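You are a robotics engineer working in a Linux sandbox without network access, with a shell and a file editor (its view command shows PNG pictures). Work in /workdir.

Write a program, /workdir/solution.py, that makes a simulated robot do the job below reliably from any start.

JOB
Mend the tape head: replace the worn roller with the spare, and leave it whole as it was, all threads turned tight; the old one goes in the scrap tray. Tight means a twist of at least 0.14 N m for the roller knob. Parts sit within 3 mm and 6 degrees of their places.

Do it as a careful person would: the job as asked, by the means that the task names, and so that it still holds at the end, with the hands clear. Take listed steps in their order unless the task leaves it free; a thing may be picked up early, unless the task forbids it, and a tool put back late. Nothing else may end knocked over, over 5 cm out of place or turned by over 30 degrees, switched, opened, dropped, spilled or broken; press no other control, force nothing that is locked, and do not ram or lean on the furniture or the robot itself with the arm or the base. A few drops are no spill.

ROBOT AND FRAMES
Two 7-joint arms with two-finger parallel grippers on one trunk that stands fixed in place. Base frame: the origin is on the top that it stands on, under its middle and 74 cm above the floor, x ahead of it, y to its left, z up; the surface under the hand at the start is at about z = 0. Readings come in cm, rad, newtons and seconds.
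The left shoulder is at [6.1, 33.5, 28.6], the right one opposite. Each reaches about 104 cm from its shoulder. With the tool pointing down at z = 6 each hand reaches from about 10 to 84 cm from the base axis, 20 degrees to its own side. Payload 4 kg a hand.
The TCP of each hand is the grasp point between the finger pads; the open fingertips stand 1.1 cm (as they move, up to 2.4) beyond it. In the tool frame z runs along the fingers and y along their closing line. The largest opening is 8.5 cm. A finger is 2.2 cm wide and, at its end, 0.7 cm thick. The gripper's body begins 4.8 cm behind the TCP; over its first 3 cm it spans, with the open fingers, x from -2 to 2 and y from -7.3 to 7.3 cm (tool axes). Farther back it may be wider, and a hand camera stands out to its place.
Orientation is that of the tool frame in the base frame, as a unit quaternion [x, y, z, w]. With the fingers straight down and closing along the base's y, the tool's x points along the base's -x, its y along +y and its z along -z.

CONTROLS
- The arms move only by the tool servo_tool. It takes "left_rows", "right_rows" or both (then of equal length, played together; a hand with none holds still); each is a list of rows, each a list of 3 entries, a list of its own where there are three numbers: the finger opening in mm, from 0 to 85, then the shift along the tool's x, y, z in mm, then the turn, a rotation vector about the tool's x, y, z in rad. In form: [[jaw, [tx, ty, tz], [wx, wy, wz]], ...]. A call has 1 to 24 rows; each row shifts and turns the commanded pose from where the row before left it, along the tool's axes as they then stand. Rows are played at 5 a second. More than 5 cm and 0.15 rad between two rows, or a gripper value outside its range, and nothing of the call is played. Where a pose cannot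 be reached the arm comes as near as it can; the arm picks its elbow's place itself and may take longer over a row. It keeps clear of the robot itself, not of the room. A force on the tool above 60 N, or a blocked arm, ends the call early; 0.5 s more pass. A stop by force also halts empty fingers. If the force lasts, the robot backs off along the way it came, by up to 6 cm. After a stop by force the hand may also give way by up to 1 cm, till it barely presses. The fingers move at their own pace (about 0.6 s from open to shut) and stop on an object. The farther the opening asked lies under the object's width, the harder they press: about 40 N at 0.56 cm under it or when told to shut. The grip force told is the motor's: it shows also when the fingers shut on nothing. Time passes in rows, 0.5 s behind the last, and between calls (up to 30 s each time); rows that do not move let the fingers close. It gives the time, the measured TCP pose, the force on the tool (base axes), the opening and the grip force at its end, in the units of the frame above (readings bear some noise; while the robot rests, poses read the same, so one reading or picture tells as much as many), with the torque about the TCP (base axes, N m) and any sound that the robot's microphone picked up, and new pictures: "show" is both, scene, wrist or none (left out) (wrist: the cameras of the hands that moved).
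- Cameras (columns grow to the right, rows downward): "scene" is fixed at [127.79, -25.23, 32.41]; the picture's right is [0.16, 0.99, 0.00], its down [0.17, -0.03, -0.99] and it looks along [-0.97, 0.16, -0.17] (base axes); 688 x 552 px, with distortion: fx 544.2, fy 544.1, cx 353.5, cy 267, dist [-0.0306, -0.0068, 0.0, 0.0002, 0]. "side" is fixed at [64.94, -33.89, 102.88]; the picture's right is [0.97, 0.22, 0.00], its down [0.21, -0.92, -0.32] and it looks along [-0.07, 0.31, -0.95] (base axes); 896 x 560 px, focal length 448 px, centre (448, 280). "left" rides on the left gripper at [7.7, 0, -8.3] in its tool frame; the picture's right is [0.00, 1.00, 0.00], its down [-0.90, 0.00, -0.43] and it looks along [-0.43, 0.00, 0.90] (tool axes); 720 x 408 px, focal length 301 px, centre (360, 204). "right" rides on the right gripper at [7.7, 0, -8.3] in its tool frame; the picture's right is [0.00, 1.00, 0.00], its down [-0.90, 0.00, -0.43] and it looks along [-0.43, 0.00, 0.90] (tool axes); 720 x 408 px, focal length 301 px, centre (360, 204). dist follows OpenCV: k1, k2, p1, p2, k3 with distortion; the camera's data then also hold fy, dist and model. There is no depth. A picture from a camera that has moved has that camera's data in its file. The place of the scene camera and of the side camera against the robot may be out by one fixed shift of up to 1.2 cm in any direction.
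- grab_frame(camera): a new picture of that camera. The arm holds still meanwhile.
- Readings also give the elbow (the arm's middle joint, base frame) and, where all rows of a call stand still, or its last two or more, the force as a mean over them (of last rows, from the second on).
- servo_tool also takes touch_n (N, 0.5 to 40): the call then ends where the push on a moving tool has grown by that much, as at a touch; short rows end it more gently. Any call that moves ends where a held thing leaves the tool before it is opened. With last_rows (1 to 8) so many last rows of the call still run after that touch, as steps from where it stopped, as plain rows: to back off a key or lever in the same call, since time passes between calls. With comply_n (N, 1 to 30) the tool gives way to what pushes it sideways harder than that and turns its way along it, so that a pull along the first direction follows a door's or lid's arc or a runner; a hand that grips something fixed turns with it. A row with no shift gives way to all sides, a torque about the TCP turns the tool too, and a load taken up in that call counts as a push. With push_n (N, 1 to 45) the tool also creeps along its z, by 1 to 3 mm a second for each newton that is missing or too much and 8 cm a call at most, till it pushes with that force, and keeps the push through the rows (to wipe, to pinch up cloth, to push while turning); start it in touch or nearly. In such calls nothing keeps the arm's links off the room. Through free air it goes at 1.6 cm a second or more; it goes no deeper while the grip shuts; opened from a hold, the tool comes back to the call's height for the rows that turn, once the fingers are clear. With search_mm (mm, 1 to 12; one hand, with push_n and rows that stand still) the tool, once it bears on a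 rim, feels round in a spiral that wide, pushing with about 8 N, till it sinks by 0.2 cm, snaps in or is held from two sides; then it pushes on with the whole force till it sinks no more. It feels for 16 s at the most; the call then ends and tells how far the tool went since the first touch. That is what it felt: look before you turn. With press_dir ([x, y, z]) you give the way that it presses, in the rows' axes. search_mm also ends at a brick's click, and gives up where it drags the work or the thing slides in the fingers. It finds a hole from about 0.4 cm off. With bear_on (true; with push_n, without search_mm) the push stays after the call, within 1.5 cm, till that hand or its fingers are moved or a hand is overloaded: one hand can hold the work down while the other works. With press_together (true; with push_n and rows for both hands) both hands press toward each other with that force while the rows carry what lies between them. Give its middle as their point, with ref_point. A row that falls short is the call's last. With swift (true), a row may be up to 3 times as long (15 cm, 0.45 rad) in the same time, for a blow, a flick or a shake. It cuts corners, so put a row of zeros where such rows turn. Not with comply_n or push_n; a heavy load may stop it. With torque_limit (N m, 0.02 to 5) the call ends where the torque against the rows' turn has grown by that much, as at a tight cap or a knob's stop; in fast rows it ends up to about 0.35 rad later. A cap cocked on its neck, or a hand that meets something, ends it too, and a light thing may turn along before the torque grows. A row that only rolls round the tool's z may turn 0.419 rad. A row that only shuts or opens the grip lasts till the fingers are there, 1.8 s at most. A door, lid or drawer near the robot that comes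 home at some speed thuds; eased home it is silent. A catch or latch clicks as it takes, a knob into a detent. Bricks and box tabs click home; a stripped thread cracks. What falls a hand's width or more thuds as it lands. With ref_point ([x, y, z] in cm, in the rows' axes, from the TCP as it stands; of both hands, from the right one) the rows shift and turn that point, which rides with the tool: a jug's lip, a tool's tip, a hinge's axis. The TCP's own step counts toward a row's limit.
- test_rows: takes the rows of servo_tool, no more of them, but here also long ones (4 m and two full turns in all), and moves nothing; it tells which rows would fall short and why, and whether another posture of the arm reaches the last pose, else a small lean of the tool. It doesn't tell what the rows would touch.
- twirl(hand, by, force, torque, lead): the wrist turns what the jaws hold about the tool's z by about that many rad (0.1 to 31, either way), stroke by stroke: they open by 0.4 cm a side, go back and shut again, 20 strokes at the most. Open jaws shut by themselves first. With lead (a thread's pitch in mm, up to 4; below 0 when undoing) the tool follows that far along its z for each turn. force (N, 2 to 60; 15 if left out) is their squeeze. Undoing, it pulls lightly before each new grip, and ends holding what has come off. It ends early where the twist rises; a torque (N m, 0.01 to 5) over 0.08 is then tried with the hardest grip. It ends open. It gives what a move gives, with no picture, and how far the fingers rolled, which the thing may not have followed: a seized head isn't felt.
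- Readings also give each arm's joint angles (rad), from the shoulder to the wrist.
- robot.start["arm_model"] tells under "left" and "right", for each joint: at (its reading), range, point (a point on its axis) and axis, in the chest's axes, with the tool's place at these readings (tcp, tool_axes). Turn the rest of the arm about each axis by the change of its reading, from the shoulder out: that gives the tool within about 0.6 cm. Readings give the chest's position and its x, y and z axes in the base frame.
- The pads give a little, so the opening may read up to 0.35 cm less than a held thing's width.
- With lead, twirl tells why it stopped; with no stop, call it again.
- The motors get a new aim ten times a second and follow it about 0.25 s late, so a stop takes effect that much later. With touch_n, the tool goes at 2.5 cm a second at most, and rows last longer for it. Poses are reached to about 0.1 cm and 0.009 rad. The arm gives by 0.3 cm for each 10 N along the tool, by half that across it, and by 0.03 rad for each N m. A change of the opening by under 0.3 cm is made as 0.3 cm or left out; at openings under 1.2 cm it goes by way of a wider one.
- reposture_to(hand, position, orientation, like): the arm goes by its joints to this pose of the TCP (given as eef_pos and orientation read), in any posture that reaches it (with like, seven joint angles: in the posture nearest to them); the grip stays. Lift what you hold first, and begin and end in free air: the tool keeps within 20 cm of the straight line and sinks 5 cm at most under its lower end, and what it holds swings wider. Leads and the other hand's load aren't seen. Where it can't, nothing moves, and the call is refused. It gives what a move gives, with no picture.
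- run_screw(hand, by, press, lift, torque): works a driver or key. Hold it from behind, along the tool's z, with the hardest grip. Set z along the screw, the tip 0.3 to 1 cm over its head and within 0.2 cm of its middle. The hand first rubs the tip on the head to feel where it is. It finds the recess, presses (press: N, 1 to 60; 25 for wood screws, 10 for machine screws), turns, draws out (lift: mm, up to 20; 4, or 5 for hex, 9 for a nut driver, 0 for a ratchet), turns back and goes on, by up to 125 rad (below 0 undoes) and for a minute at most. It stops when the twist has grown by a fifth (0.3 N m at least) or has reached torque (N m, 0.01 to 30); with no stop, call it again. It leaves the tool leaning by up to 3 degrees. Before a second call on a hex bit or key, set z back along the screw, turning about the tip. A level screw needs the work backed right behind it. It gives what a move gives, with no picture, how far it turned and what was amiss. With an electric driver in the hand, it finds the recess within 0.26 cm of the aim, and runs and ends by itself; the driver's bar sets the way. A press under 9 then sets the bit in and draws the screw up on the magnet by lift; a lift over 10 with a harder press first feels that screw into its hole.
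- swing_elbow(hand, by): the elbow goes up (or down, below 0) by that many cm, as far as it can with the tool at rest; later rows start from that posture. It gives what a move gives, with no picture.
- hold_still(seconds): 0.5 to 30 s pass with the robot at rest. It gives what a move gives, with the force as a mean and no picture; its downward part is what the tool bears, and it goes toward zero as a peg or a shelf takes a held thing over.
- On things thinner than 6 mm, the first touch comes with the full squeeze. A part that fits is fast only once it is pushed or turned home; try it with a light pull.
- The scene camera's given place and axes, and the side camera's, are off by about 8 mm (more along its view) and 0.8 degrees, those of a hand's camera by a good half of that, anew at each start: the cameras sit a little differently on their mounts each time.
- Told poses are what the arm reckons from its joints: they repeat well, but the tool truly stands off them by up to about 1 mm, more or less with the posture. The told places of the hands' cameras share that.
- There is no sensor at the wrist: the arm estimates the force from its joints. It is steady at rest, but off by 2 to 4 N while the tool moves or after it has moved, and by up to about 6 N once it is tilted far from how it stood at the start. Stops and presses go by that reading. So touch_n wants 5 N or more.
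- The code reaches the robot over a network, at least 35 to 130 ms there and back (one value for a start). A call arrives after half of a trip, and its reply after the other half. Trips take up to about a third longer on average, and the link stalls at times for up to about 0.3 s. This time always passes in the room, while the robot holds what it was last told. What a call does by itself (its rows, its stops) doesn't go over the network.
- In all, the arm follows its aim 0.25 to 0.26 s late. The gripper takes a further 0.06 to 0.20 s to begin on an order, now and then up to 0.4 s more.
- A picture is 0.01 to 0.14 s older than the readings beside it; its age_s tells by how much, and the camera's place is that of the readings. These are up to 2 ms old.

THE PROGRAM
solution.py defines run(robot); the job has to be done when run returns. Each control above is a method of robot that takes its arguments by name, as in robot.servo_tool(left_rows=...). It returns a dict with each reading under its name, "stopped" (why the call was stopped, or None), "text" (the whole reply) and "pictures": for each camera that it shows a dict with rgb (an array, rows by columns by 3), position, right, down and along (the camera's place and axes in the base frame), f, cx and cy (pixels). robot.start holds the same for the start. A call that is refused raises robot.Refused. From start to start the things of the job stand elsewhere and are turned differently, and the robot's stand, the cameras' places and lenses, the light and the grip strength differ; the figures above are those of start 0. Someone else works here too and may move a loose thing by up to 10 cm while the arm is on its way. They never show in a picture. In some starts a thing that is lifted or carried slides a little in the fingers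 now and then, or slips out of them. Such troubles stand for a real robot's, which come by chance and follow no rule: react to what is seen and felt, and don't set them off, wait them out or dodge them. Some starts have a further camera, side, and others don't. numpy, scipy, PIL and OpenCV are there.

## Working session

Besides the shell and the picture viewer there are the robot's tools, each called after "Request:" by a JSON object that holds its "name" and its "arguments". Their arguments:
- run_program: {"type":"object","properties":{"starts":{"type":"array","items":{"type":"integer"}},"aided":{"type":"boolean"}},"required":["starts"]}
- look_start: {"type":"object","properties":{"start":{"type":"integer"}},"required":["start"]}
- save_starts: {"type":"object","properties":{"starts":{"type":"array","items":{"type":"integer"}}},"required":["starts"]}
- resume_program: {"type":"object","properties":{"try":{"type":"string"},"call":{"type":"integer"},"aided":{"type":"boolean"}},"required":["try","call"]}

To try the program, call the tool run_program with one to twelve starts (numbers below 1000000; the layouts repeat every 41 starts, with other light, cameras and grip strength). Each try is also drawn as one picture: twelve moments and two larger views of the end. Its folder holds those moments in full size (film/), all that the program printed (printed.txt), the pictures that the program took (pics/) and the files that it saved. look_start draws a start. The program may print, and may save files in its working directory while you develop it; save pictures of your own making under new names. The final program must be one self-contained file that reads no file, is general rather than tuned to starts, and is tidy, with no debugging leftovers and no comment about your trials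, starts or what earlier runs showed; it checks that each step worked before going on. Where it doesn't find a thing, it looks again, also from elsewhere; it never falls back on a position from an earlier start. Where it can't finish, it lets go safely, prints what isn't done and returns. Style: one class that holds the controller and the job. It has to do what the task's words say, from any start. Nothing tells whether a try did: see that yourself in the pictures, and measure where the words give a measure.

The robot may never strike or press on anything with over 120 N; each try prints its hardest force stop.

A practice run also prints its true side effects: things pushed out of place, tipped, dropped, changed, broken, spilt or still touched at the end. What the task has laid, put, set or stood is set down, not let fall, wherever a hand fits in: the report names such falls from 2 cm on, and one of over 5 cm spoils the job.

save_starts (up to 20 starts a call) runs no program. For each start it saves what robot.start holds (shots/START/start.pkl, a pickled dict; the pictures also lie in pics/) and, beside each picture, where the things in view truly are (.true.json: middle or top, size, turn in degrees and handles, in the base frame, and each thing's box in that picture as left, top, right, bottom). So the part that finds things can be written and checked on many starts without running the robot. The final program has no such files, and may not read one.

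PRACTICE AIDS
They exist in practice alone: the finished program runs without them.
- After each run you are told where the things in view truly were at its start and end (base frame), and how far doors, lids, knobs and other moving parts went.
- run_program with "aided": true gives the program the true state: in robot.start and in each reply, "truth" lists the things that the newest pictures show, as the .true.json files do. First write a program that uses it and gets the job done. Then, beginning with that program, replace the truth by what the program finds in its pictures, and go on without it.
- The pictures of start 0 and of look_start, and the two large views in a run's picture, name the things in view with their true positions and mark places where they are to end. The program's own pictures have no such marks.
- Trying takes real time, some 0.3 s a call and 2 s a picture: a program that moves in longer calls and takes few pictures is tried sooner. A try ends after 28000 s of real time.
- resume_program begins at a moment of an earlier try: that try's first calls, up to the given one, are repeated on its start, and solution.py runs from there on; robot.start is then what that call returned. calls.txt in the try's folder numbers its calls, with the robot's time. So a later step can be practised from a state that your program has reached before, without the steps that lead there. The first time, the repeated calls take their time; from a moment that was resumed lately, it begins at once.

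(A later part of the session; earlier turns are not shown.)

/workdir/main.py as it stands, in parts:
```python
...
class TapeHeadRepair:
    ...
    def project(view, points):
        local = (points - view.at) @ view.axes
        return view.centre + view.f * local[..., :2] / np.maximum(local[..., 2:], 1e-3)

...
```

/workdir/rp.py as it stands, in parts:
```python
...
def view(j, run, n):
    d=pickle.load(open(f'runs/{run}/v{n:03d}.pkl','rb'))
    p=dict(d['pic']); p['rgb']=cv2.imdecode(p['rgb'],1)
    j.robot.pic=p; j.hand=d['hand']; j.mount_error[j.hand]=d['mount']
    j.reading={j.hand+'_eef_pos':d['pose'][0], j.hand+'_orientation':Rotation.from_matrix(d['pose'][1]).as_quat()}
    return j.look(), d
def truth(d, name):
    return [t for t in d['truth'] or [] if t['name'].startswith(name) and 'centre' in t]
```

```bash
cd /workdir && sed -n 760,1100p main.py
```

```text
    def mounted(view, error):
        """The view with its camera shifted and turned from the told pose by the mount's error."""
        return SimpleNamespace(**{**vars(view), "at": view.told_at + view.told_axes @ error[:3],
                                  "axes": view.told_axes @ Rotation.from_rotvec(error[3:]).as_matrix()})

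    @staticmethod
    def project(view, points):
        local = (points - view.at) @ view.axes
        return view.centre + view.f * local[..., :2] / np.maximum(local[..., 2:], 1e-3)

    @staticmethod
    def cast(view, pixel, height):
        ray = view.axes @ np.r_[(pixel - view.centre) / view.f, 1]
        return view.at + ray * (height - view.at[2]) / min(ray[2], -1e-3)

    def sample(self, view, colour, points):
        """Whether the points show in a colour."""
        mask = np.pad(view.masks[colour], 1)
        pixels = np.clip(np.round(self.project(view, points)) + 1, 0, np.array(mask.shape[::-1]) - 1).astype(int)
        return mask[pixels[..., 1], pixels[..., 0]] > 0

    def scan(self, turns):
        for turn in turns:
            for reach, bearing, lean in LOOKOUTS:
                self.travel(self.lookout(reach, bearing), turn, lean)
                yield self.look()

    # ---------------------------------------------------------------- geometry

    @staticmethod
    def level(points, height):
        """The points with their z set to a height."""
        return np.insert(np.asarray(points, float)[..., :2], 2, height, axis=-1)

    @staticmethod
    def wrap(angle):
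        return (angle + np.pi) % (2 * np.pi) - np.pi

    @staticmethod
    def spokes(axis, angles):
        """Unit vectors square to an axis."""
        first = np.cross(axis, np.eye(3)[np.argmin(np.abs(axis))])
        first /= np.linalg.norm(first)
        return np.outer(np.cos(angles), first) + np.outer(np.sin(angles), np.cross(axis, first))

    @staticmethod
    def middle(name, pose):
        return pose.top - pose.axis * PARTS[name].length / 2

    def outline(self, name, top, axis):
        spokes = self.spokes(axis, AROUND)
        return np.vstack([top - depth * axis + radius * spokes for depth, radius in PARTS[name].outline])

    def on_head(self, point, axle=None, wiper=None):
        """A point of the tape head in the base frame."""
        if axle is None:
            axle, wiper = self.axle, self.wiper
        along = (wiper - axle) / np.linalg.norm(wiper - axle)
        return axle + np.array(point) @ [along, np.cross(UP, along), UP]

    def shoulder(self, hand=None):
        joints = self.robot.start["arm_model"][hand or self.hand]["point"]
        return np.r_[joints[0][:2], joints[1][2]] + self.robot.start["chest position"]

    def bearing(self, place):
        offset = place - self.shoulder()
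        return np.arctan2(offset[1], offset[0])

    def lookout(self, reach, inward):
        bearing = inward if self.hand == "right" else -inward
        return self.level(self.shoulder()[:2] + reach * np.array([np.cos(bearing), np.sin(bearing)]), HIGH)

    def attitude(self, place, turn, lean):
        """Tool axes. Unturned, the camera is on the side away from the shoulder; a lean swings the fingers to its side."""
        return Rotation.from_euler("ZY", [self.bearing(place) + turn, -lean]).as_matrix() * (1, -1, -1)

    # ---------------------------------------------------------------- planning

    def obstacles(self, ignore=None, axle=True, slack=0.3):
        """All that stands on the table; a loose part may be up to slack from where it was seen."""
        things = list(self.fixtures)
        things += [(*place[:2], PARTS[name].width / 2 + slack, place[2] + PARTS[name].length / 2)
                   for name, place in self.places.items()
                   if name != ignore and np.linalg.norm((place - self.axle)[:2]) > 1]
        if axle and self.axle is not None:
            things.append((*self.axle[:2], 2.0, KNOB_TOP))
        if self.tray:
            spokes = self.spokes(UP, AROUND)
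            rim = spokes / np.abs(spokes[:, :2]).max(1, keepdims=True) * (TRAY_LENGTH / 2, TRAY_WIDTH / 2, 0)
            things += [(x, y, 0.6, TRAY_RIM) for x, y, _ in self.tray.centre + rim @ self.tray.axes.T]
        return np.array(things)

    def arm(self, place, axes):
        """Elbow, wrist and strain (0 at ease, 1 or more past the joints' limits), with the elbow up."""
        shoulder, wrist = self.shoulder(), place - WRIST * axes[:, 2]
        span = np.linalg.norm(wrist - shoulder)
        line = (wrist - shoulder) / span
        side = np.cross(UP, line)
        side /= np.linalg.norm(side)
        run = min((UPPER_ARM ** 2 - FOREARM ** 2 + span ** 2) / (2 * span), UPPER_ARM)
        elbow = shoulder + run * line + np.sqrt(UPPER_ARM ** 2 - run ** 2) * np.cross(line, side)
        forearm = (wrist - elbow) / np.linalg.norm(wrist - elbow)
        hinge = np.cross(forearm, axes[:, 2]) + 1e-3 * side
        hinge *= np.copysign(1 / np.linalg.norm(hinge), hinge @ side)
        bend, roll = np.arccos(np.clip([forearm @ axes[:, 2], -hinge @ axes[:, 1]], -1, 1))
        return elbow, wrist, max(0, (span - 70.5) / 2.8, (28.5 - span) / 3.5, (bend - 1.8) / 0.2, (roll - 2.3) / 0.3)

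    def clearance(self, place, axes, opening, things, load):
        """The least distance of fingers, hand, forearm and load from the obstacles and the table."""
        spheres = [(x, side * (y + opening / 20), z, radius) for x, y, z, radius in FINGER for side in (1, -1)] + list(HAND)
        if load and self.held:
            part = PARTS[self.held.name]
            middle, radius = self.middle(self.held.name, self.held), np.hypot(part.width, part.length) / 2
            spheres += [(*(middle - sag * axes[2]), radius) for sag in (0, SLIDE)]
        spheres = np.array(spheres)
        elbow, wrist, _ = self.arm(place, axes)
        centres = np.vstack([place + spheres[:, :3] @ axes.T, np.linspace(wrist, elbow, 5)[1:]])
        radii = np.r_[spheres[:, 3], [4.5] * 4]
        aside = np.linalg.norm(centres[:, None, :2] - things[:, :2], axis=2) - things[:, 2]
        above = centres[:, 2:] - things[:, 3]
        gaps = np.where((aside > 0) & (above > 0), np.hypot(aside, above), np.maximum(aside, above)).min(1)
        return (np.minimum(gaps, centres[:, 2] + (radii < 1)) - radii).min()

    def stance(self, place, opening=None, turns=TURNS, leans=LEANS, lean=0.0, depth=0.0,
               ignore=None, axle=True, load=True, needed=True):
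        """The turn and lean (near the one asked for) with the most room for the TCP depth short of a place."""
        things = self.obstacles(ignore, axle)
        best = SimpleNamespace(score=-np.inf, room=-np.inf)
        for tilt in sorted({lean, *leans} if len(leans) > 1 else leans, key=lambda tilt: abs(tilt - lean)):
            cost = abs(tilt - lean) + 0.4 * (abs(tilt - lean) > 0.01)
            if best.score > 1.2 - cost:
                break
            for turn in turns:
                tcp = place - depth * self.attitude(place, turn, tilt)[:, 2]
                tcp[2] = max(tcp[2], 0.4 + 2.1 * np.cos(tilt) + 1.1 * abs(np.sin(tilt)))
                axes = self.attitude(tcp, turn, tilt)
                strain = max(self.arm(tcp, axes)[2], self.arm(self.level(tcp, max(tcp[2], HOVER)), axes)[2])
                if strain < 1 and not any(np.linalg.norm(tcp - end) < 7 and np.trace(axes.T @ turned) > 2.8
                                          for end, turned in self.dead_ends):
                    room = self.clearance(tcp, axes, opening or self.jaw, things, load)
                    score = min(room, 1.2) + 2 * min(room, 0) - cost - strain - 0.08 * abs(turn)
                    if score > best.score:
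                        best = SimpleNamespace(place=tcp, turn=turn, lean=tilt, room=room, score=score)
        if needed and best.room < -0.6:
            raise RuntimeError(f"the hand cannot get to {np.round(place).tolist()}")
        return best

    def way(self, goal, turn, lean, via=None):
        """Poses on an arc round the shoulder, by way of a place if one is given."""
        tcp, axes = self.pose()
        shoulder = self.shoulder()
        ends = [[np.linalg.norm((place - shoulder)[:2]), self.bearing(place), place[2]] for place in (tcp, goal)]
        wound = self.reading[self.hand + "_joint angles"][6] * (1 if self.hand == "right" else -1)
        ends[0] += [wound + self.wrap(np.arctan2(axes[0, 1], -axes[1, 1]) - ends[0][1] - wound),
                    np.arctan2(axes[2, 0], -axes[2, 2])]
        ends[1] += [turn, lean]
        if via is not None:
            ends.insert(1, [np.linalg.norm((via - shoulder)[:2]), self.bearing(via), max(tcp[2], goal[2]), 0.0, 0.0])
        poses = []
        for first, last in zip(ends, ends[1:]):
            change = np.abs(np.subtract(last, first))
            length = np.linalg.norm(change[:3] * (1, max(first[0], last[0]), 1))
            count = int(max(length / 3, (change[1] + change[3] + change[4]) / 0.12)) + 2
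            for radius, bearing, z, turned, leant in np.linspace(first, last, count):
                place = self.level(shoulder[:2] + radius * np.array([np.cos(bearing), np.sin(bearing)]), z)
                poses.append((place, self.attitude(place, turned, leant)))
        return poses

    def lifted(self, poses, things):
        """The poses raised just clear of the obstacles, and the room left. A load is kept low."""
        def room(place, axes):
            strain = self.arm(place, axes)[2]
            return min(self.clearance(place, axes, self.jaw, things, True), ROOM) - 5 * max(strain - 1, 0)

        heights = []
        for place, axes in poses:
            lowest = max(min(poses[0][0][2], poses[-1][0][2]) if self.held else place[2], LOW)
            options = []
            for height in np.arange(lowest, max(lowest, HIGH) + 1, 1.0):
                options.append((round(room(self.level(place, height), axes), 1), -height))
                if options[-1][0] >= ROOM:
                    break
            heights.append(-max(options)[1])
        apart = np.abs(np.subtract.outer(*[np.arange(len(poses))] * 2))
        heights = (np.array(heights) - 3 * np.maximum(apart - 1, 0)).max(1)
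        poses = [(self.level(place, height), axes) for (place, axes), height in zip(poses, heights)]
        return poses, min(room(*pose) for pose in poses)

    def in_reach(self, poses):
        rows = self.rows(poses[::-(len(poses) // 24 + 1)][::-1])
        return "fall short" not in self.robot.test_rows(**rows)["text"]

    # ---------------------------------------------------------------- moving

    def hover(self, place, height=HOVER):
        """Points the fingers at a place from some way off, if there is room for that."""
        stance = self.stance(self.level(place, 2.0), depth=height - 2.0, needed=False)
        if stance.room < 0.5:
            return False
        self.travel(stance.place, stance.turn, stance.lean)
        return True

    def travel(self, goal, turn, lean):
        """Goes by the shortest way that is clear and that the arm can follow."""
        things = self.obstacles(slack=10.0)
        ways = []
        for via in (None, *(self.lookout(*detour) for detour in DETOURS)):
            poses, room = self.lifted(self.way(goal, turn, lean, via), things)
            poses = self.line(self.pose(), poses[0], 2.0) + poses[1:] + self.line(poses[-1], (goal, poses[-1][1]), 2.0)
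            if self.in_reach(poses):
                ways.append((room - 0.02 * len(poses), poses))
                if room > ROOM - 0.3:
                    break
        if not ways:
            self.dead_ends.append(poses[-1])
            raise RuntimeError("the arm cannot follow any way there")
        self.follow(max(ways, key=lambda way: way[0])[1])

    def unfold(self):
        """Brings the raised arm to its side, into the posture from which all later moves are planned."""
        place = self.lookout(38, -0.95)
        self.act("reposture_to", hand=self.hand, position=place.tolist(),
                 orientation=Rotation.from_matrix(self.attitude(place, 0.0, 0.0)).as_quat().tolist(),
                 like=[-0.95, 0.2, 0.0, 1.3, 0.0, 1.6, 0.0])

    @staticmethod
    def line(start, end, step):
        turn = Rotation.from_matrix(start[1].T @ end[1]).as_rotvec()
        count = int(max(np.linalg.norm(end[0] - start[0]) / step, np.linalg.norm(turn) / 0.12)) + 1
        return [(start[0] + share * (end[0] - start[0]), start[1] @ Rotation.from_rotvec(share * turn).as_matrix())
                for share in np.arange(1, count + 1) / count]

    def move(self, place, axes=None, step=3.0, **options):
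        """Goes in a straight line; with touch_n, tells whether a touch stopped it."""
        start = self.pose()
        return self.follow(self.line(start, (place, start[1] if axes is None else axes), step), **options)

    def settle(self, place, axes):
        for _ in range(2):
            if np.linalg.norm(self.pose()[0] - place) < 0.09:
                break
            self.move(place, axes)

    def rows(self, poses):
        """The rows that lead from the measured pose through these poses, keyed for this hand."""
        starts = [self.pose()] + poses
        return {self.hand + "_rows": [[self.jaw, (10 * (place - tcp) @ axes).tolist(),
                                       Rotation.from_matrix(axes.T @ turned).as_rotvec().tolist()]
                                      for (tcp, axes), (place, turned) in zip(starts, poses)]}

    def follow(self, poses, **options):
        for first in range(0, len(poses), 24):
            batch = poses[first:first + 24]
            stopped = self.act("servo_tool", **self.rows(batch), **options)
            tcp, axes = batch[-1]
            if stopped and "touch_n" in options:
                return True
            if stopped:
                raise RuntimeError(stopped)
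            if np.linalg.norm(self.pose()[0] - tcp) > 1.5 or np.trace(axes.T @ self.pose()[1]) < 2.99:
                raise RuntimeError("the arm falls short")
        return False

    def play(self, rolls, **options):
        """Rows that stay in place and roll about the tool's z."""
        self.act("servo_tool", **{self.hand + "_rows": [[self.jaw, [0, 0, 0], [0, 0, roll]] for roll in rolls]}, **options)

    def set_jaw(self, opening):
        if opening != self.jaw or abs(10 * self.gap() - opening) > 3:
            self.jaw = float(opening)
            self.play([0.0, 0.0])

    def act(self, control, **arguments):
        self.reading = getattr(self.robot, control)(**arguments)
        return self.reading["stopped"]

    def pose(self):
        return (np.array(self.reading[self.hand + "_eef_pos"]),
                Rotation.from_quat(self.reading[self.hand + "_orientation"]).as_matrix())


def run(robot):
    TapeHeadRepair(robot).run()
```

```bash
cd /workdir && cat dev/spy.py dev/drop.py mk.sh rp.py ed.py; ls runs | tail -40
```

```text
import sys as _sys, pickle as _pk, traceback as _tb, builtins as _bi
_LOG = open('log.txt', 'w')
_SAID = set()
def _log(*a):
    _bi.print(*a, file=_LOG); _LOG.flush()
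def print(*a):
    _log('##', *a)
    if a[0] not in _SAID and 'dropped' not in a[0]: _SAID.add(a[0]); _bi.print(str(a[0])[:70])
def _r(v, n=2):
    if isinstance(v, SimpleNamespace): return {k: _r(x, n) for k, x in vars(v).items() if k not in ('axes',)}
    if isinstance(v, (np.ndarray, list, tuple)):
        try: return np.round(np.array(v, float), n).tolist()
        except Exception: return [_r(x, n) for x in v]
    return round(float(v), n) if isinstance(v, (float, np.floating)) else v
def _stack():
    f = _sys._getframe(2); out = []
    while f:
        if 'self' in f.f_locals and isinstance(f.f_locals['self'], TapeHeadRepair) and f.f_code.co_name not in ('act', 'follow', 'attempt', 'run', 'w', '<genexpr>', 'play', 'sab'): out.append(f.f_code.co_name)
        f = f.f_back
    return '>'.join(out[::-1])
class Spy:
    def __init__(s, r): s.r = r; s.start = r.start; s.Refused = r.Refused; s.n = 0; s.job = None
    def __getattr__(s, name):
        def call(**kw):
            s.n += 1; st = _stack()
            try: o = getattr(s.r, name)(**kw)
            except s.Refused as e: _log(s.n, st, name, 'REFUSED', e); raise
            h = s.job.hand
            if name == 'test_rows':
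                if 'short' in o['text']: _log(s.n, st, o['text'][:150])
            elif name == 'grab_frame':
                p = dict(o['pictures'][h]); tr = [(t['name'][:6], t['centre'], t.get('tilt'), t.get('yaw')) for t in o.get('truth') or [] if 'centre' in t and t['name'][:4] in ('roll', 'spar', 'worn') and (s.job.wiper is None or np.hypot(*(np.array(t['centre'])-s.job.wiper)[:2]) > 1.5)]
                p['rgb'] = cv2.imencode('.png', p['rgb'])[1]
                _pk.dump({'pic': p, 'pose': s.job.pose(), 'truth': o.get('truth'), 'hand': h, 'mount': s.job.mount_error[h], 'stack': st}, open(f'v{s.n:03d}.pkl', 'wb'))
                _log(s.n, st, str(tr).replace(', ', ',').replace("'", ''))
            else:
                k = {a: (len(b) if a.endswith('rows') else b) for a, b in kw.items() if a not in ('hand', 'position', 'orientation', 'like', 'press_dir')}
                ex = ' | '.join(l for l in o['text'].split('\n') if not l.startswith(('left', 'right', 'chest', 't:', 'stopped')))[:200]
                q = o[h+'_joint angles']
                _log(s.n, st, name[:5], *[f'{a[:5]}={b}' for a, b in k.items()], f"t{o['t']:.0f} p{o[h+'_eef_pos']} F{o[h+'_wrist_force']} Tz{o[h+'_torque'][2]} g{o[h+'_finger_gap']}/{o[h+'_finger_force']} q{_r([q[2], q[4], q[5], q[6]], 1)}".replace(', ', ','), ('STOP ' + o['stopped'][:70]) if o['stopped'] else '', ex)
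            return o
        return call
def _wrap(name):
    f = getattr(TapeHeadRepair, name)
    def w(self, *a, **k):
        v = f(self, *a, **k)
        if v is not None or name in ('find_ring', 'fit_outline'):
            if name != 'stance' or k.get('needed', True) or 'depth' in k: _log('     ', name, str(_r(v)).replace(', ', ',').replace("'", ''))
        return v
    w.__name__ = name
    setattr(TapeHeadRepair, name, w)
for _n in ('find_ring', 'fit_outline', 'stance', 'find_head', 'find_tray', 'has_moved', 'snug_knob'): _wrap(_n)
def run(robot):
    s = Spy(robot); s.job = TapeHeadRepair(s)
    try: (globals().get('dev_run') or TapeHeadRepair.run)(s.job)
    except Exception: _log(_tb.format_exc()); _bi.print(_tb.format_exc()[-500:])
    _log('axle', _r(s.job.axle), 'mount', _r(s.job.mount_error[s.job.hand], 3), s.job.ring_radius)
    _pk.dump({k: v for k, v in vars(s.job).items() if k not in ('robot', 'reading') and not callable(v)}, open('state.pk', 'wb'))
# practice harness: opens the fingers at random moments of a carry
def dev_run(j):
    rng = np.random.default_rng(int(abs(j.reading['left_eef_pos'][0]*1000 + j.reading['right_eef_pos'][1]*77777)) + SEED)
    plan = dict(PLAN); follow = j.follow
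    def sab(poses, **o):
        st = _stack(); step = st.split('>')[0]
        if j.held and not o and plan.get(step, 0) > 0 and st.endswith('travel') and len(poses) > 3:
            plan[step] -= 1
            k = int(rng.integers(1, len(poses)+1)); follow(poses[:k])
            _log('## DROP', j.held.name, _r(j.pose()[0]), k, len(poses))
            jaw = j.jaw; j.act('servo_tool', **{j.hand+'_rows': [[jaw+16, (rng.normal(0, 4, 3)*(1,1,0)).tolist(), rng.normal(0, .04, 3).tolist()]]*3}); j.jaw = 0; j.set_jaw(jaw)
            raise RuntimeError('dropped')
        return follow(poses, **o)
    j.follow = sab
    j.run()
SEED = 1
PLAN = {'park_knob': 1, 'scrap_worn_roller': 1, 'fit_spare': 1, 'fit_knob': 1}
#!/bin/sh
cd /workdir
if [ "$1" = dev ]; then cat main.py dev/spy.py $2 > solution.py; else cp main.py solution.py; fi
python3 -m py_compile solution.py
"""replay helpers"""
import pickle, cv2, numpy as np, importlib, main
from main import *
class Fake:
    Refused=KeyError
    def __init__(s, start): s.start=start
    def grab_frame(s, camera): return {'pictures':{camera:s.pic}}
def job(run):
    st=int(run.split('start')[1])
    try: start=pickle.load(open(f'shots/{st}/start.pkl','rb'))
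    except Exception: start=pickle.load(open(f'shots/{st%41}/start.pkl','rb'))
    j=TapeHeadRepair(Fake(start))
    try: vars(j).update(pickle.load(open(f'runs/{run}/state.pk','rb')))
    except Exception as e: print('no state',e)
    return j
def view(j, run, n):
    d=pickle.load(open(f'runs/{run}/v{n:03d}.pkl','rb'))
    p=dict(d['pic']); p['rgb']=cv2.imdecode(p['rgb'],1)
    j.robot.pic=p; j.hand=d['hand']; j.mount_error[j.hand]=d['mount']
    j.reading={j.hand+'_eef_pos':d['pose'][0], j.hand+'_orientation':Rotation.from_matrix(d['pose'][1]).as_quat()}
    return j.look(), d
def truth(d, name):
    return [t for t in d['truth'] or [] if t['name'].startswith(name) and 'centre' in t]
class Ed:
    def __init__(s,f='main.py'): s.f=f; s.s=open(f).read()
    def rep(s,a,b,n=1):
        assert s.s.count(a)==n,(s.s.count(a),a)
        s.s=s.s.replace(a,b)
    def between(s,a,b,new):
        assert s.s.count(a)==1,(s.s.count(a),a)
        i=s.s.index(a); k=s.s.index(b,i)
        s.s=s.s[:i]+new+s.s[k:]
    def save(s): open(s.f,'w').write(s.s)
012_start21
012_start27
012_start37
012_start38
012_start4
012_start41
012_start45
013_start0
013_start1
013_start13
013_start19
013_start37
013_start5
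014_start0
014_start1
014_start13
014_start19
014_start37
014_start5
015_start19
016_start0
016_start12
016_start13
016_start14
016_start19
016_start20
016_start24
016_start3
016_start33
016_start36
016_start5
016_start7
017_start1
017_start16
017_start19
017_start2
017_start22
017_start33
017_start36
017_start9
```

```bash
cd /workdir && cat lg.py ctx.py pm.py; for r in 1 16 19 33 9 2 22 36; do echo "== $r"; grep -n '^##' runs/017_start$r/log.txt | cut -c1-150 | head -20; done
```

```text
"""python3 lg.py RUNDIR FROM TO [name]: compact log; name keeps only that part's truth"""
import sys,re
d,a,b=sys.argv[1],int(sys.argv[2]),int(sys.argv[3]); nm=sys.argv[4] if len(sys.argv)>4 else None
n=0
for l in open(f'runs/{d}/log.txt'):
    m=re.match(r'(\d+) (\S*) (.*)',l)
    if m:
        n=int(m[1]); st='>'.join(m[2].split('>')[-2:]); r=m[3]
        if 'settle' in m[2] and 'STOP' not in r: continue
        if st.endswith('look') and nm: r=' '.join(x for x in re.findall(r'\([^)]*\)',r) if x.startswith('('+nm))
        r=re.sub(r'servo (left_|right)=','r',r); r=re.sub(r'stopped in row (\d+) \(\w+ hand\): ',r'\1 ',r)
        if '-q' not in sys.argv: r=re.sub(r' q\[[^]]*\]','',r)
        l=f'{n} {st} {r}'
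    if a<=n<=b: print(l.rstrip()[:190].replace('      ','  '))
"""python3 ctx.py RUN [k-th trouble] [lines before] [part]: the log just before a printed trouble"""
import sys,subprocess
run=sys.argv[1]; k=int(sys.argv[2]) if len(sys.argv)>2 else 0; n=int(sys.argv[3]) if len(sys.argv)>3 else 8
L=subprocess.run(['python3','lg.py',run,'0','9999']+sys.argv[4:],capture_output=True,text=True).stdout.split('\n')
i=[i for i,l in enumerate(L) if l.startswith('##')][k]
print('==',run); print('\n'.join(L[max(0,i-n):i+1]))
import sys, cv2, numpy as np, pickle
def rd(f):
    if f.endswith('.pkl'):
        d=pickle.load(open(f,'rb')); d=d.get('pic',d); r=d['rgb']; r=cv2.imdecode(r,1) if r.ndim<3 else r; return r[:,:,::-1].copy()
    return cv2.imread(f)
out,cols=sys.argv[1],int(sys.argv[2]); files=sys.argv[3:]
crop=None; sc=1
if files[0].startswith('crop='): crop=[int(a) for a in files[0][5:].split(',')]; files=files[1:]
if files[0].startswith('s='): sc=float(files[0][2:]); files=files[1:]
ims=[]
for f in files:
    im=rd(f)
    if crop: im=im[crop[1]:crop[3],crop[0]:crop[2]]
    im=cv2.resize(im,None,fx=sc,fy=sc,interpolation=cv2.INTER_CUBIC if sc>1 else cv2.INTER_AREA)
    cv2.putText(im,f.split('/')[-2][-5:]+f.split('/')[-1][:-4],(3,14),0,0.5,(0,255,255),1); ims.append(im)
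H=max(i.shape[0] for i in ims);W=max(i.shape[1] for i in ims)
ims=[np.pad(i,((0,H-i.shape[0]),(0,W-i.shape[1]),(0,0))) for i in ims]
while len(ims)%cols: ims.append(np.zeros_like(ims[0]))
cv2.imwrite(out,np.vstack([np.hstack(ims[i:i+cols]) for i in range(0,len(ims),cols)]))
== 1
67:## DROP knob [59.23, -11.41, 15.0] 35 41
70:## park_knob: dropped
95:## DROP worn roller [29.85, -0.68, 11.01] 9 12
97:## scrap_worn_roller: row 1 steps farther than a row can; nothing moved
154:## DROP spare [46.53, -8.97, 16.05] 11 12
157:## fit_spare: dropped
224:## fit_spare: the spare does not touch down
232:## fit_spare: the spare does not touch down
240:## fit_spare: the spare does not touch down
248:## fit_spare: the spare does not touch down
256:## fit_spare: the spare does not touch down
264:## fit_spare: the spare does not touch down
272:## fit_spare: the spare does not touch down
280:## fit_spare: the spare does not touch down
288:## fit_spare: the spare does not touch down
296:## fit_spare: the spare does not touch down
304:## fit_spare: the spare does not touch down
305:## Not done: fit the spare; screw the knob tight.
311:## withdraw: the spare does not touch down
319:## withdraw: the spare does not touch down
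== 16
66:## DROP knob [51.42, -9.12, 13.9] 1 46
69:## park_knob: dropped
79:## park_knob: the arm cannot follow any way there
86:## park_knob: the arm cannot follow any way there
93:## park_knob: the arm cannot follow any way there
100:## park_knob: the arm cannot follow any way there
107:## park_knob: the arm cannot follow any way there
114:## park_knob: the arm cannot follow any way there
121:## park_knob: the arm cannot follow any way there
128:## park_knob: the arm cannot follow any way there
135:## park_knob: the arm cannot follow any way there
142:## park_knob: the arm cannot follow any way there
149:## park_knob: the arm cannot follow any way there
150:## Not done: set the knob aside; put the worn roller in the tray; fit the spare; screw the knob tight.
156:## withdraw: the arm cannot follow any way there
163:## withdraw: the arm cannot follow any way there
170:## withdraw: the arm cannot follow any way there
177:## withdraw: the arm cannot follow any way there
184:## withdraw: the arm cannot follow any way there
192:## withdraw: the arm cannot follow any way there
== 19
65:## DROP knob [19.37, 8.91, 15.05] 7 35
68:## park_knob: dropped
111:## DROP worn roller [21.7, 15.84, 14.9] 5 10
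114:## scrap_worn_roller: dropped
159:## scrap_worn_roller: the hand cannot get to [10.0, -6.0, 1.0]
192:## scrap_worn_roller: the hand cannot get to [10.0, -6.0, 1.0]
225:## scrap_worn_roller: the hand cannot get to [10.0, -6.0, 1.0]
258:## scrap_worn_roller: the hand cannot get to [10.0, -6.0, 1.0]
291:## scrap_worn_roller: the hand cannot get to [10.0, -6.0, 1.0]
324:## scrap_worn_roller: the hand cannot get to [10.0, -6.0, 1.0]
357:## scrap_worn_roller: the hand cannot get to [10.0, -6.0, 1.0]
390:## scrap_worn_roller: the hand cannot get to [10.0, -6.0, 1.0]
423:## scrap_worn_roller: the hand cannot get to [10.0, -6.0, 1.0]
455:## scrap_worn_roller: the hand cannot get to [10.0, -6.0, 1.0]
488:## scrap_worn_roller: the hand cannot get to [10.0, -6.0, 1.0]
489:## Not done: put the worn roller in the tray; fit the spare; screw the knob tight.
== 33
66:## DROP knob [19.91, 11.9, 14.96] 13 34
69:## park_knob: dropped
136:## DROP worn roller [22.79, 13.41, 15.9] 4 12
139:## scrap_worn_roller: dropped
183:## scrap_worn_roller: the hand cannot get to [21.0, 21.0, 1.0]
214:## scrap_worn_roller: the hand cannot get to [21.0, 21.0, 1.0]
246:## scrap_worn_roller: the hand cannot get to [21.0, 21.0, 1.0]
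277:## scrap_worn_roller: the hand cannot get to [21.0, 21.0, 1.0]
309:## scrap_worn_roller: the hand cannot get to [21.0, 21.0, 1.0]
340:## scrap_worn_roller: the hand cannot get to [21.0, 21.0, 1.0]
372:## scrap_worn_roller: the hand cannot get to [21.0, 21.0, 1.0]
404:## scrap_worn_roller: the hand cannot get to [21.0, 21.0, 1.0]
436:## scrap_worn_roller: the hand cannot get to [21.0, 21.0, 1.0]
468:## scrap_worn_roller: the hand cannot get to [21.0, 21.0, 1.0]
499:## scrap_worn_roller: the hand cannot get to [21.0, 21.0, 1.0]
500:## Not done: put the worn roller in the tray; fit the spare; screw the knob tight.
== 9
65:## DROP knob [60.14, 9.35, 14.99] 18 36
68:## park_knob: dropped
118:## DROP worn roller [58.56, 9.05, 14.71] 1 10
121:## scrap_worn_roller: dropped
247:## DROP spare [23.98, 1.15, 7.99] 1 17
250:## fit_spare: dropped
360:## DROP knob [73.55, 16.39, 13.05] 5 11
363:## fit_knob: dropped
400:## fit_knob: the knob is not seen in the fingers
406:## fit_knob: the knob is not seen in the fingers
412:## fit_knob: the knob is not seen in the fingers
418:## fit_knob: the knob is not seen in the fingers
424:## fit_knob: the knob is not seen in the fingers
430:## fit_knob: the knob is not seen in the fingers
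436:## fit_knob: the knob is not seen in the fingers
442:## fit_knob: the knob is not seen in the fingers
448:## fit_knob: the knob is not seen in the fingers
454:## fit_knob: the knob is not seen in the fingers
460:## fit_knob: the knob is not seen in the fingers
461:## Not done: screw the knob tight.
== 2
66:## DROP knob [46.93, -17.19, 14.94] 12 35
69:## park_knob: dropped
100:## DROP worn roller [41.16, -12.85, 16.08] 4 14
103:## scrap_worn_roller: dropped
201:## DROP spare [73.14, -12.44, 10.18] 2 14
204:## fit_spare: dropped
297:## DROP knob [51.39, -20.69, 7.99] 6 19
300:## fit_knob: dropped
412:## The knob held a twist of 0.36 N m.
413:## The tape head is mended.
== 22
66:## DROP knob [51.04, -18.04, 11.0] 31 33
69:## park_knob: dropped
96:## DROP worn roller [53.74, -9.0, 15.92] 3 12
99:## scrap_worn_roller: dropped
213:## DROP spare [57.88, -9.95, 16.03] 7 9
216:## fit_spare: dropped
314:## DROP knob [53.09, -15.28, 7.97] 7 18
317:## fit_knob: dropped
380:## The knob held a twist of 0.36 N m.
381:## The tape head is mended.
== 36
68:## DROP knob [15.53, 10.71, 15.02] 60 63
71:## park_knob: dropped
140:## DROP worn roller [20.93, 16.39, 14.89] 5 10
143:## scrap_worn_roller: dropped
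233:## fit_spare: stopped in row 5 (right hand): the held thing left the tool; the commanded pose is now the measured one
319:## DROP knob [12.44, 9.87, 7.97] 4 19
322:## fit_knob: dropped
453:## The knob held a twist of 0.41 N m.
454:## The tape head is mended.
```

```bash
cd /workdir && grep -n 'look \[' runs/017_start9/log.txt | grep -a 'roll' | sed -n '1,200p' | grep -a 'inspect' | cut -c1-170 | tail -12; echo; for r in 2 22 36 19 33 1; do echo == $r; grep -a 'inspect>look' runs/017_start$r/log.txt | grep -a '_knob' | sed 's/(spare[^)]*)//; s/(worn[^)]*)//' | cut -c1-150; done
```

```text
260:240 fit_spare>fetch>pick>locate>inspect>look [(spare,[23.9,1.1,2.5],0,-17.0),(roller,[74.9,15.9,0.9],180,167.0),(worn r,[73.5,2.7,2.9],0,-180.0)]
296:269 fit_spare>locate>inspect>look [(spare,[58.5,9.0,4.3],0,19.0),(roller,[74.9,15.9,0.9],180,167.0),(worn r,[73.5,2.7,2.9],0,-180.0)]
299:272 fit_spare>locate>inspect>look [(spare,[58.5,9.0,4.3],0,19.0),(roller,[74.9,15.9,0.9],180,167.0),(worn r,[73.5,2.7,2.9],0,-180.0)]
303:275 fit_knob>start_thread>fetch>pick>locate>inspect>look [(spare,[58.5,9.0,4.3],0,19.0),(roller,[74.9,15.9,0.9],180,167.0),(worn r,[73.5,2.7,2.9],0,-180.0)]
306:278 fit_knob>start_thread>fetch>pick>locate>inspect>look [(spare,[58.5,9.0,4.3],0,19.0),(roller,[74.9,15.9,0.9],180,167.0),(worn r,[73.5,2.7,2.9],0,-180.0)]
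310:281 fit_knob>start_thread>fetch>pick>locate>inspect>look [(spare,[58.5,9.0,4.3],0,19.0),(roller,[74.9,15.9,0.9],180,167.0),(worn r,[73.5,2.7,2.9],0,-180.0)]
331:298 fit_knob>start_thread>fetch>pick>locate>inspect>look [(spare,[58.5,9.0,4.3],0,19.0),(roller,[74.9,15.9,0.9],180,167.0),(worn r,[73.5,2.7,2.9],0,-180.0)]
334:301 fit_knob>start_thread>fetch>pick>locate>inspect>look [(spare,[58.5,9.0,4.3],0,19.0),(roller,[74.9,15.9,0.9],180,167.0),(worn r,[73.5,2.7,2.9],0,-180.0)]
338:304 fit_knob>start_thread>fetch>pick>locate>inspect>look [(spare,[58.5,9.0,4.3],0,19.0),(roller,[74.9,15.9,0.9],180,167.0),(worn r,[73.5,2.7,2.9],0,-180.0)]
370:328 fit_knob>start_thread>fetch>pick>locate>inspect>look [(spare,[58.5,9.0,4.3],0,19.0),(roller,[73.5,16.6,0.9],180,171.0),(worn r,[73.5,2.7,2.9],0,-180.0)]
373:331 fit_knob>start_thread>fetch>pick>locate>inspect>look [(spare,[58.5,9.0,4.3],0,19.0),(roller,[73.5,16.6,0.9],180,171.0),(worn r,[73.5,2.7,2.9],0,-180.0)]
377:334 fit_knob>start_thread>fetch>pick>locate>inspect>look [(spare,[58.5,9.0,4.3],0,19.0),(roller,[73.5,16.6,0.9],180,171.0),(worn r,[73.5,2.7,2.9],0,-180.0)]

== 2
85 park_knob>locate>inspect>look [,(roller,[53.0,-23.4,0.9],180,110.0),]
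88 park_knob>locate>inspect>look [,(roller,[53.0,-23.4,0.9],180,110.0),]
91 park_knob>locate>inspect>look [,(roller,[53.0,-23.4,0.9],180,110.0),]
242 fit_knob>start_thread>fetch>pick>locate>inspect>look [,(roller,[53.0,-23.4,0.9],180,110.0),]
245 fit_knob>start_thread>fetch>pick>locate>inspect>look [,(roller,[53.0,-23.4,0.9],180,110.0),]
248 fit_knob>start_thread>fetch>pick>locate>inspect>look [,(roller,[53.0,-23.4,0.9],180,110.0),]
272 fit_knob>start_thread>fetch>pick>locate>inspect>look [,(roller,[48.5,-18.3,0.9],0,-36.0),]
275 fit_knob>start_thread>fetch>pick>locate>inspect>look [,(roller,[48.5,-18.3,0.9],0,-36.0),]
278 fit_knob>start_thread>fetch>pick>locate>inspect>look [,(roller,[48.5,-18.3,0.9],0,-36.0),]
303 fit_knob>start_thread>fetch>pick>locate>inspect>look [,(roller,[49.2,-24.0,0.9],0,20.0),]
306 fit_knob>start_thread>fetch>pick>locate>inspect>look [,(roller,[49.2,-24.0,0.9],0,20.0),]
355 fit_knob>locate>inspect>look [,(roller,[46.5,-14.0,7.8],0,119.0),]
358 fit_knob>locate>inspect>look [,(roller,[46.5,-14.0,7.8],0,119.0),]
== 22
85 park_knob>locate>inspect>look [,(roller,[51.0,-18.4,0.9],0,-155.0),]
88 park_knob>locate>inspect>look [,(roller,[51.0,-18.4,0.9],0,-155.0),]
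256 fit_knob>start_thread>fetch>pick>locate>inspect>look [,(roller,[51.0,-18.4,0.9],0,-155.0),]
259 fit_knob>start_thread>fetch>pick>locate>inspect>look [,(roller,[51.0,-18.4,0.9],0,-155.0),]
283 fit_knob>start_thread>fetch>pick>locate>inspect>look [,(roller,[53.3,-14.4,0.9],0,-114.0),]
286 fit_knob>start_thread>fetch>pick>locate>inspect>look [,(roller,[53.3,-14.4,0.9],0,-114.0),]
327 fit_knob>locate>inspect>look [,(roller,[56.5,-9.0,7.8],0,-27.0),]
330 fit_knob>locate>inspect>look [,(roller,[56.5,-9.0,7.8],0,-27.0),]
== 36
86 park_knob>locate>inspect>look [,(roller,[15.8,11.0,0.9],0,159.0),]
89 park_knob>locate>inspect>look [,(roller,[15.8,11.0,0.9],0,159.0),]
92 park_knob>pick>locate>inspect>look [,(roller,[15.8,11.0,0.9],0,159.0),]
95 park_knob>pick>locate>inspect>look [,(roller,[15.8,11.0,0.9],0,159.0),]
125 park_knob>locate>inspect>look [,(roller,[11.2,9.9,0.9],0,121.0),]
131 park_knob>locate>inspect>look [,(roller,[11.2,9.9,0.9],0,121.0),]
303 fit_knob>start_thread>fetch>pick>locate>inspect>look [,(roller,[11.2,9.9,0.9],0,121.0),]
309 fit_knob>start_thread>fetch>pick>locate>inspect>look [,(roller,[11.2,9.9,0.9],0,121.0),]
332 fit_knob>start_thread>fetch>pick>locate>inspect>look [,(roller,[22.2,14.0,1.5],90,45.0),]
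335 fit_knob>start_thread>fetch>pick>locate>inspect>look [,(roller,[22.2,14.0,1.5],90,45.0),]
338 fit_knob>start_thread>fetch>pick>locate>inspect>look [,(roller,[22.2,14.0,1.5],90,45.0),]
345 fit_knob>start_thread>fetch>pick>locate>inspect>look [,(roller,[22.2,14.0,1.5],90,45.0),]
348 fit_knob>start_thread>fetch>pick>locate>inspect>look [,(roller,[22.2,14.0,1.5],90,45.0),]
351 fit_knob>start_thread>fetch>pick>locate>inspect>look [,(roller,[22.2,14.0,1.5],90,45.0),]
385 fit_knob>start_thread>fetch>pick>locate>inspect>look [,(roller,[34.2,19.7,0.9],0,-149.0),]
388 fit_knob>start_thread>fetch>pick>locate>inspect>look [,(roller,[34.2,19.7,0.9],0,-149.0),]
440 fit_knob>locate>inspect>look [,(roller,[21.0,8.5,7.8],0,-55.0),]
443 fit_knob>locate>inspect>look [,(roller,[21.0,8.5,7.8],0,-55.0),]
== 19
87 park_knob>locate>inspect>look [,(roller,[11.8,8.0,1.5],90,102.0),]
90 park_knob>locate>inspect>look [,(roller,[11.8,8.0,1.5],90,102.0),]
93 park_knob>locate>inspect>look [,(roller,[11.8,8.0,1.5],90,102.0),]
97 park_knob>locate>inspect>look [,(roller,[11.8,8.0,1.5],90,102.0),]
100 park_knob>locate>inspect>look [,(roller,[11.8,8.0,1.5],90,102.0),]
106 park_knob>locate>inspect>look [,(roller,[11.8,8.0,1.5],90,102.0),]
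== 33
84 park_knob>locate>inspect>look [,(roller,[20.2,15.5,0.9],0,-82.0),]
87 park_knob>locate>inspect>look [,(roller,[20.2,15.5,0.9],0,-82.0),]
90 park_knob>pick>locate>inspect>look [,(roller,[20.2,15.5,0.9],0,-82.0),]
93 park_knob>pick>locate>inspect>look [,(roller,[20.2,15.5,0.9],0,-82.0),]
119 park_knob>locate>inspect>look [,(roller,[16.9,18.2,0.9],0,-78.0),]
122 park_knob>locate>inspect>look [,(roller,[16.9,18.2,0.9],0,-78.0),]
== 1
85 park_knob>locate>inspect>look [,(roller,[59.4,-11.7,0.9],0,-151.0),]
88 park_knob>locate>inspect>look [,(roller,[59.4,-11.7,0.9],0,-151.0),]
```

```bash
cd /workdir && cat > t6.py <<'EOF'
"""crops round the knob in given views"""
import sys; from rp import *
ims=[]
for a in sys.argv[2:]:
    run,n=a.split(':'); j=job('016_start0'); v,d=view(j,'017_start'+run,int(n))
    ks=[t for t in truth(d,'roller') if t['centre'][2]<3]
    c=np.int32(j.project(v,np.array(ks[0]['centre'])))
    im=np.pad(np.uint8(v.rgb),((60,60),(60,60),(0,0)))[c[1]+15:c[1]+105,c[0]+15:c[0]+105,::-1]
    im=cv2.resize(im,None,fx=3,fy=3,interpolation=cv2.INTER_CUBIC); cv2.putText(im,a+' %s'%ks[0]['tilt'],(3,14),0,0.5,(0,255,255),1); ims.append(im)
while len(ims)%4: ims.append(0*ims[0])
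cv2.imwrite(sys.argv[1],np.vstack([np.hstack(ims[i:i+4]) for i in range(0,len(ims),4)]))
EOF
python3 t6.py v/a.png 9:275 9:278 9:328 2:85 2:88 2:272 36:332 36:335 36:338 19:87 19:90 19:93
```

```text
Traceback (most recent call last):
  File "/workdir/t6.py", line 9, in <module>
    im=cv2.resize(im,None,fx=3,fy=3,interpolation=cv2.INTER_CUBIC); cv2.putText(im,a+' %s'%ks[0]['tilt'],(3,14),0,0.5,(0,255,255),1); ims.append(im)
cv2.error: OpenCV(4.12.0) /io/opencv/modules/imgproc/src/resize.cpp:4208: error: (-215:Assertion failed) !ssize.empty() in function 'resize'
```

View /workdir/v/a.png

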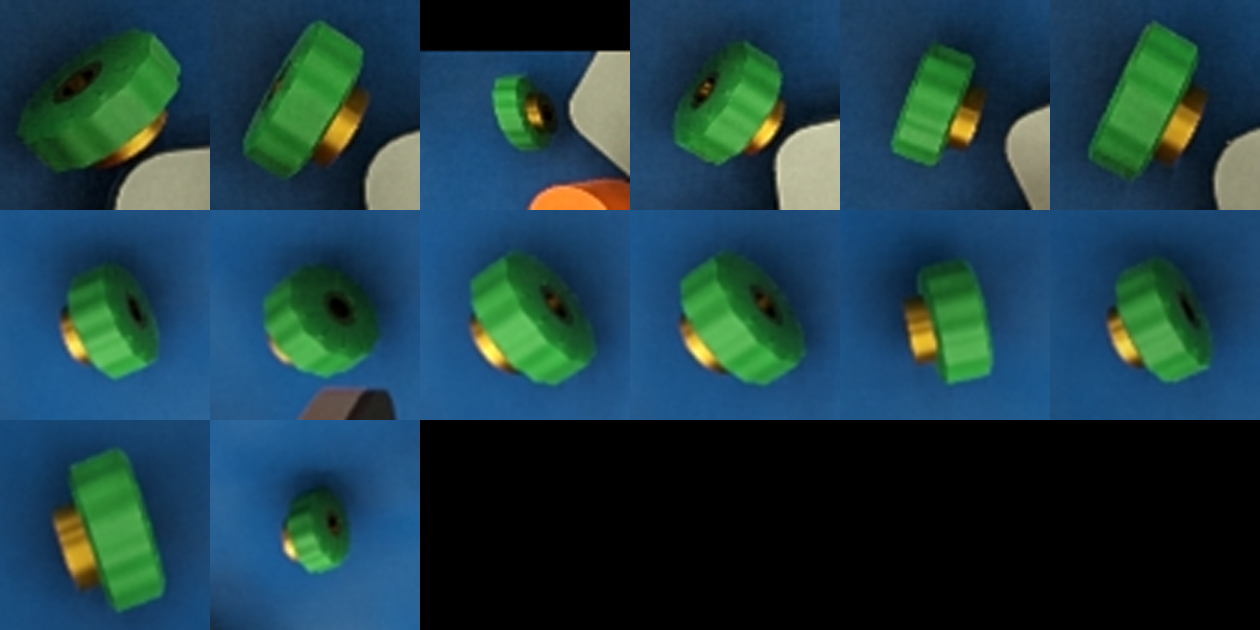

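```bash
cd /workdir && sed -i 's/c=np.int32(j.project(v,np.array(ks\[0\]\[.centre.\])))/c=np.clip(np.int32(j.project(v,np.array(ks[0]["centre"]))),0,(719,407))/' t6.py && python3 t6.py v/a.png 9:275 9:278 9:328 9:331 2:85 2:88 2:242 2:245 2:272 22:85 33:84 36:303
```

```text
(no output)
```

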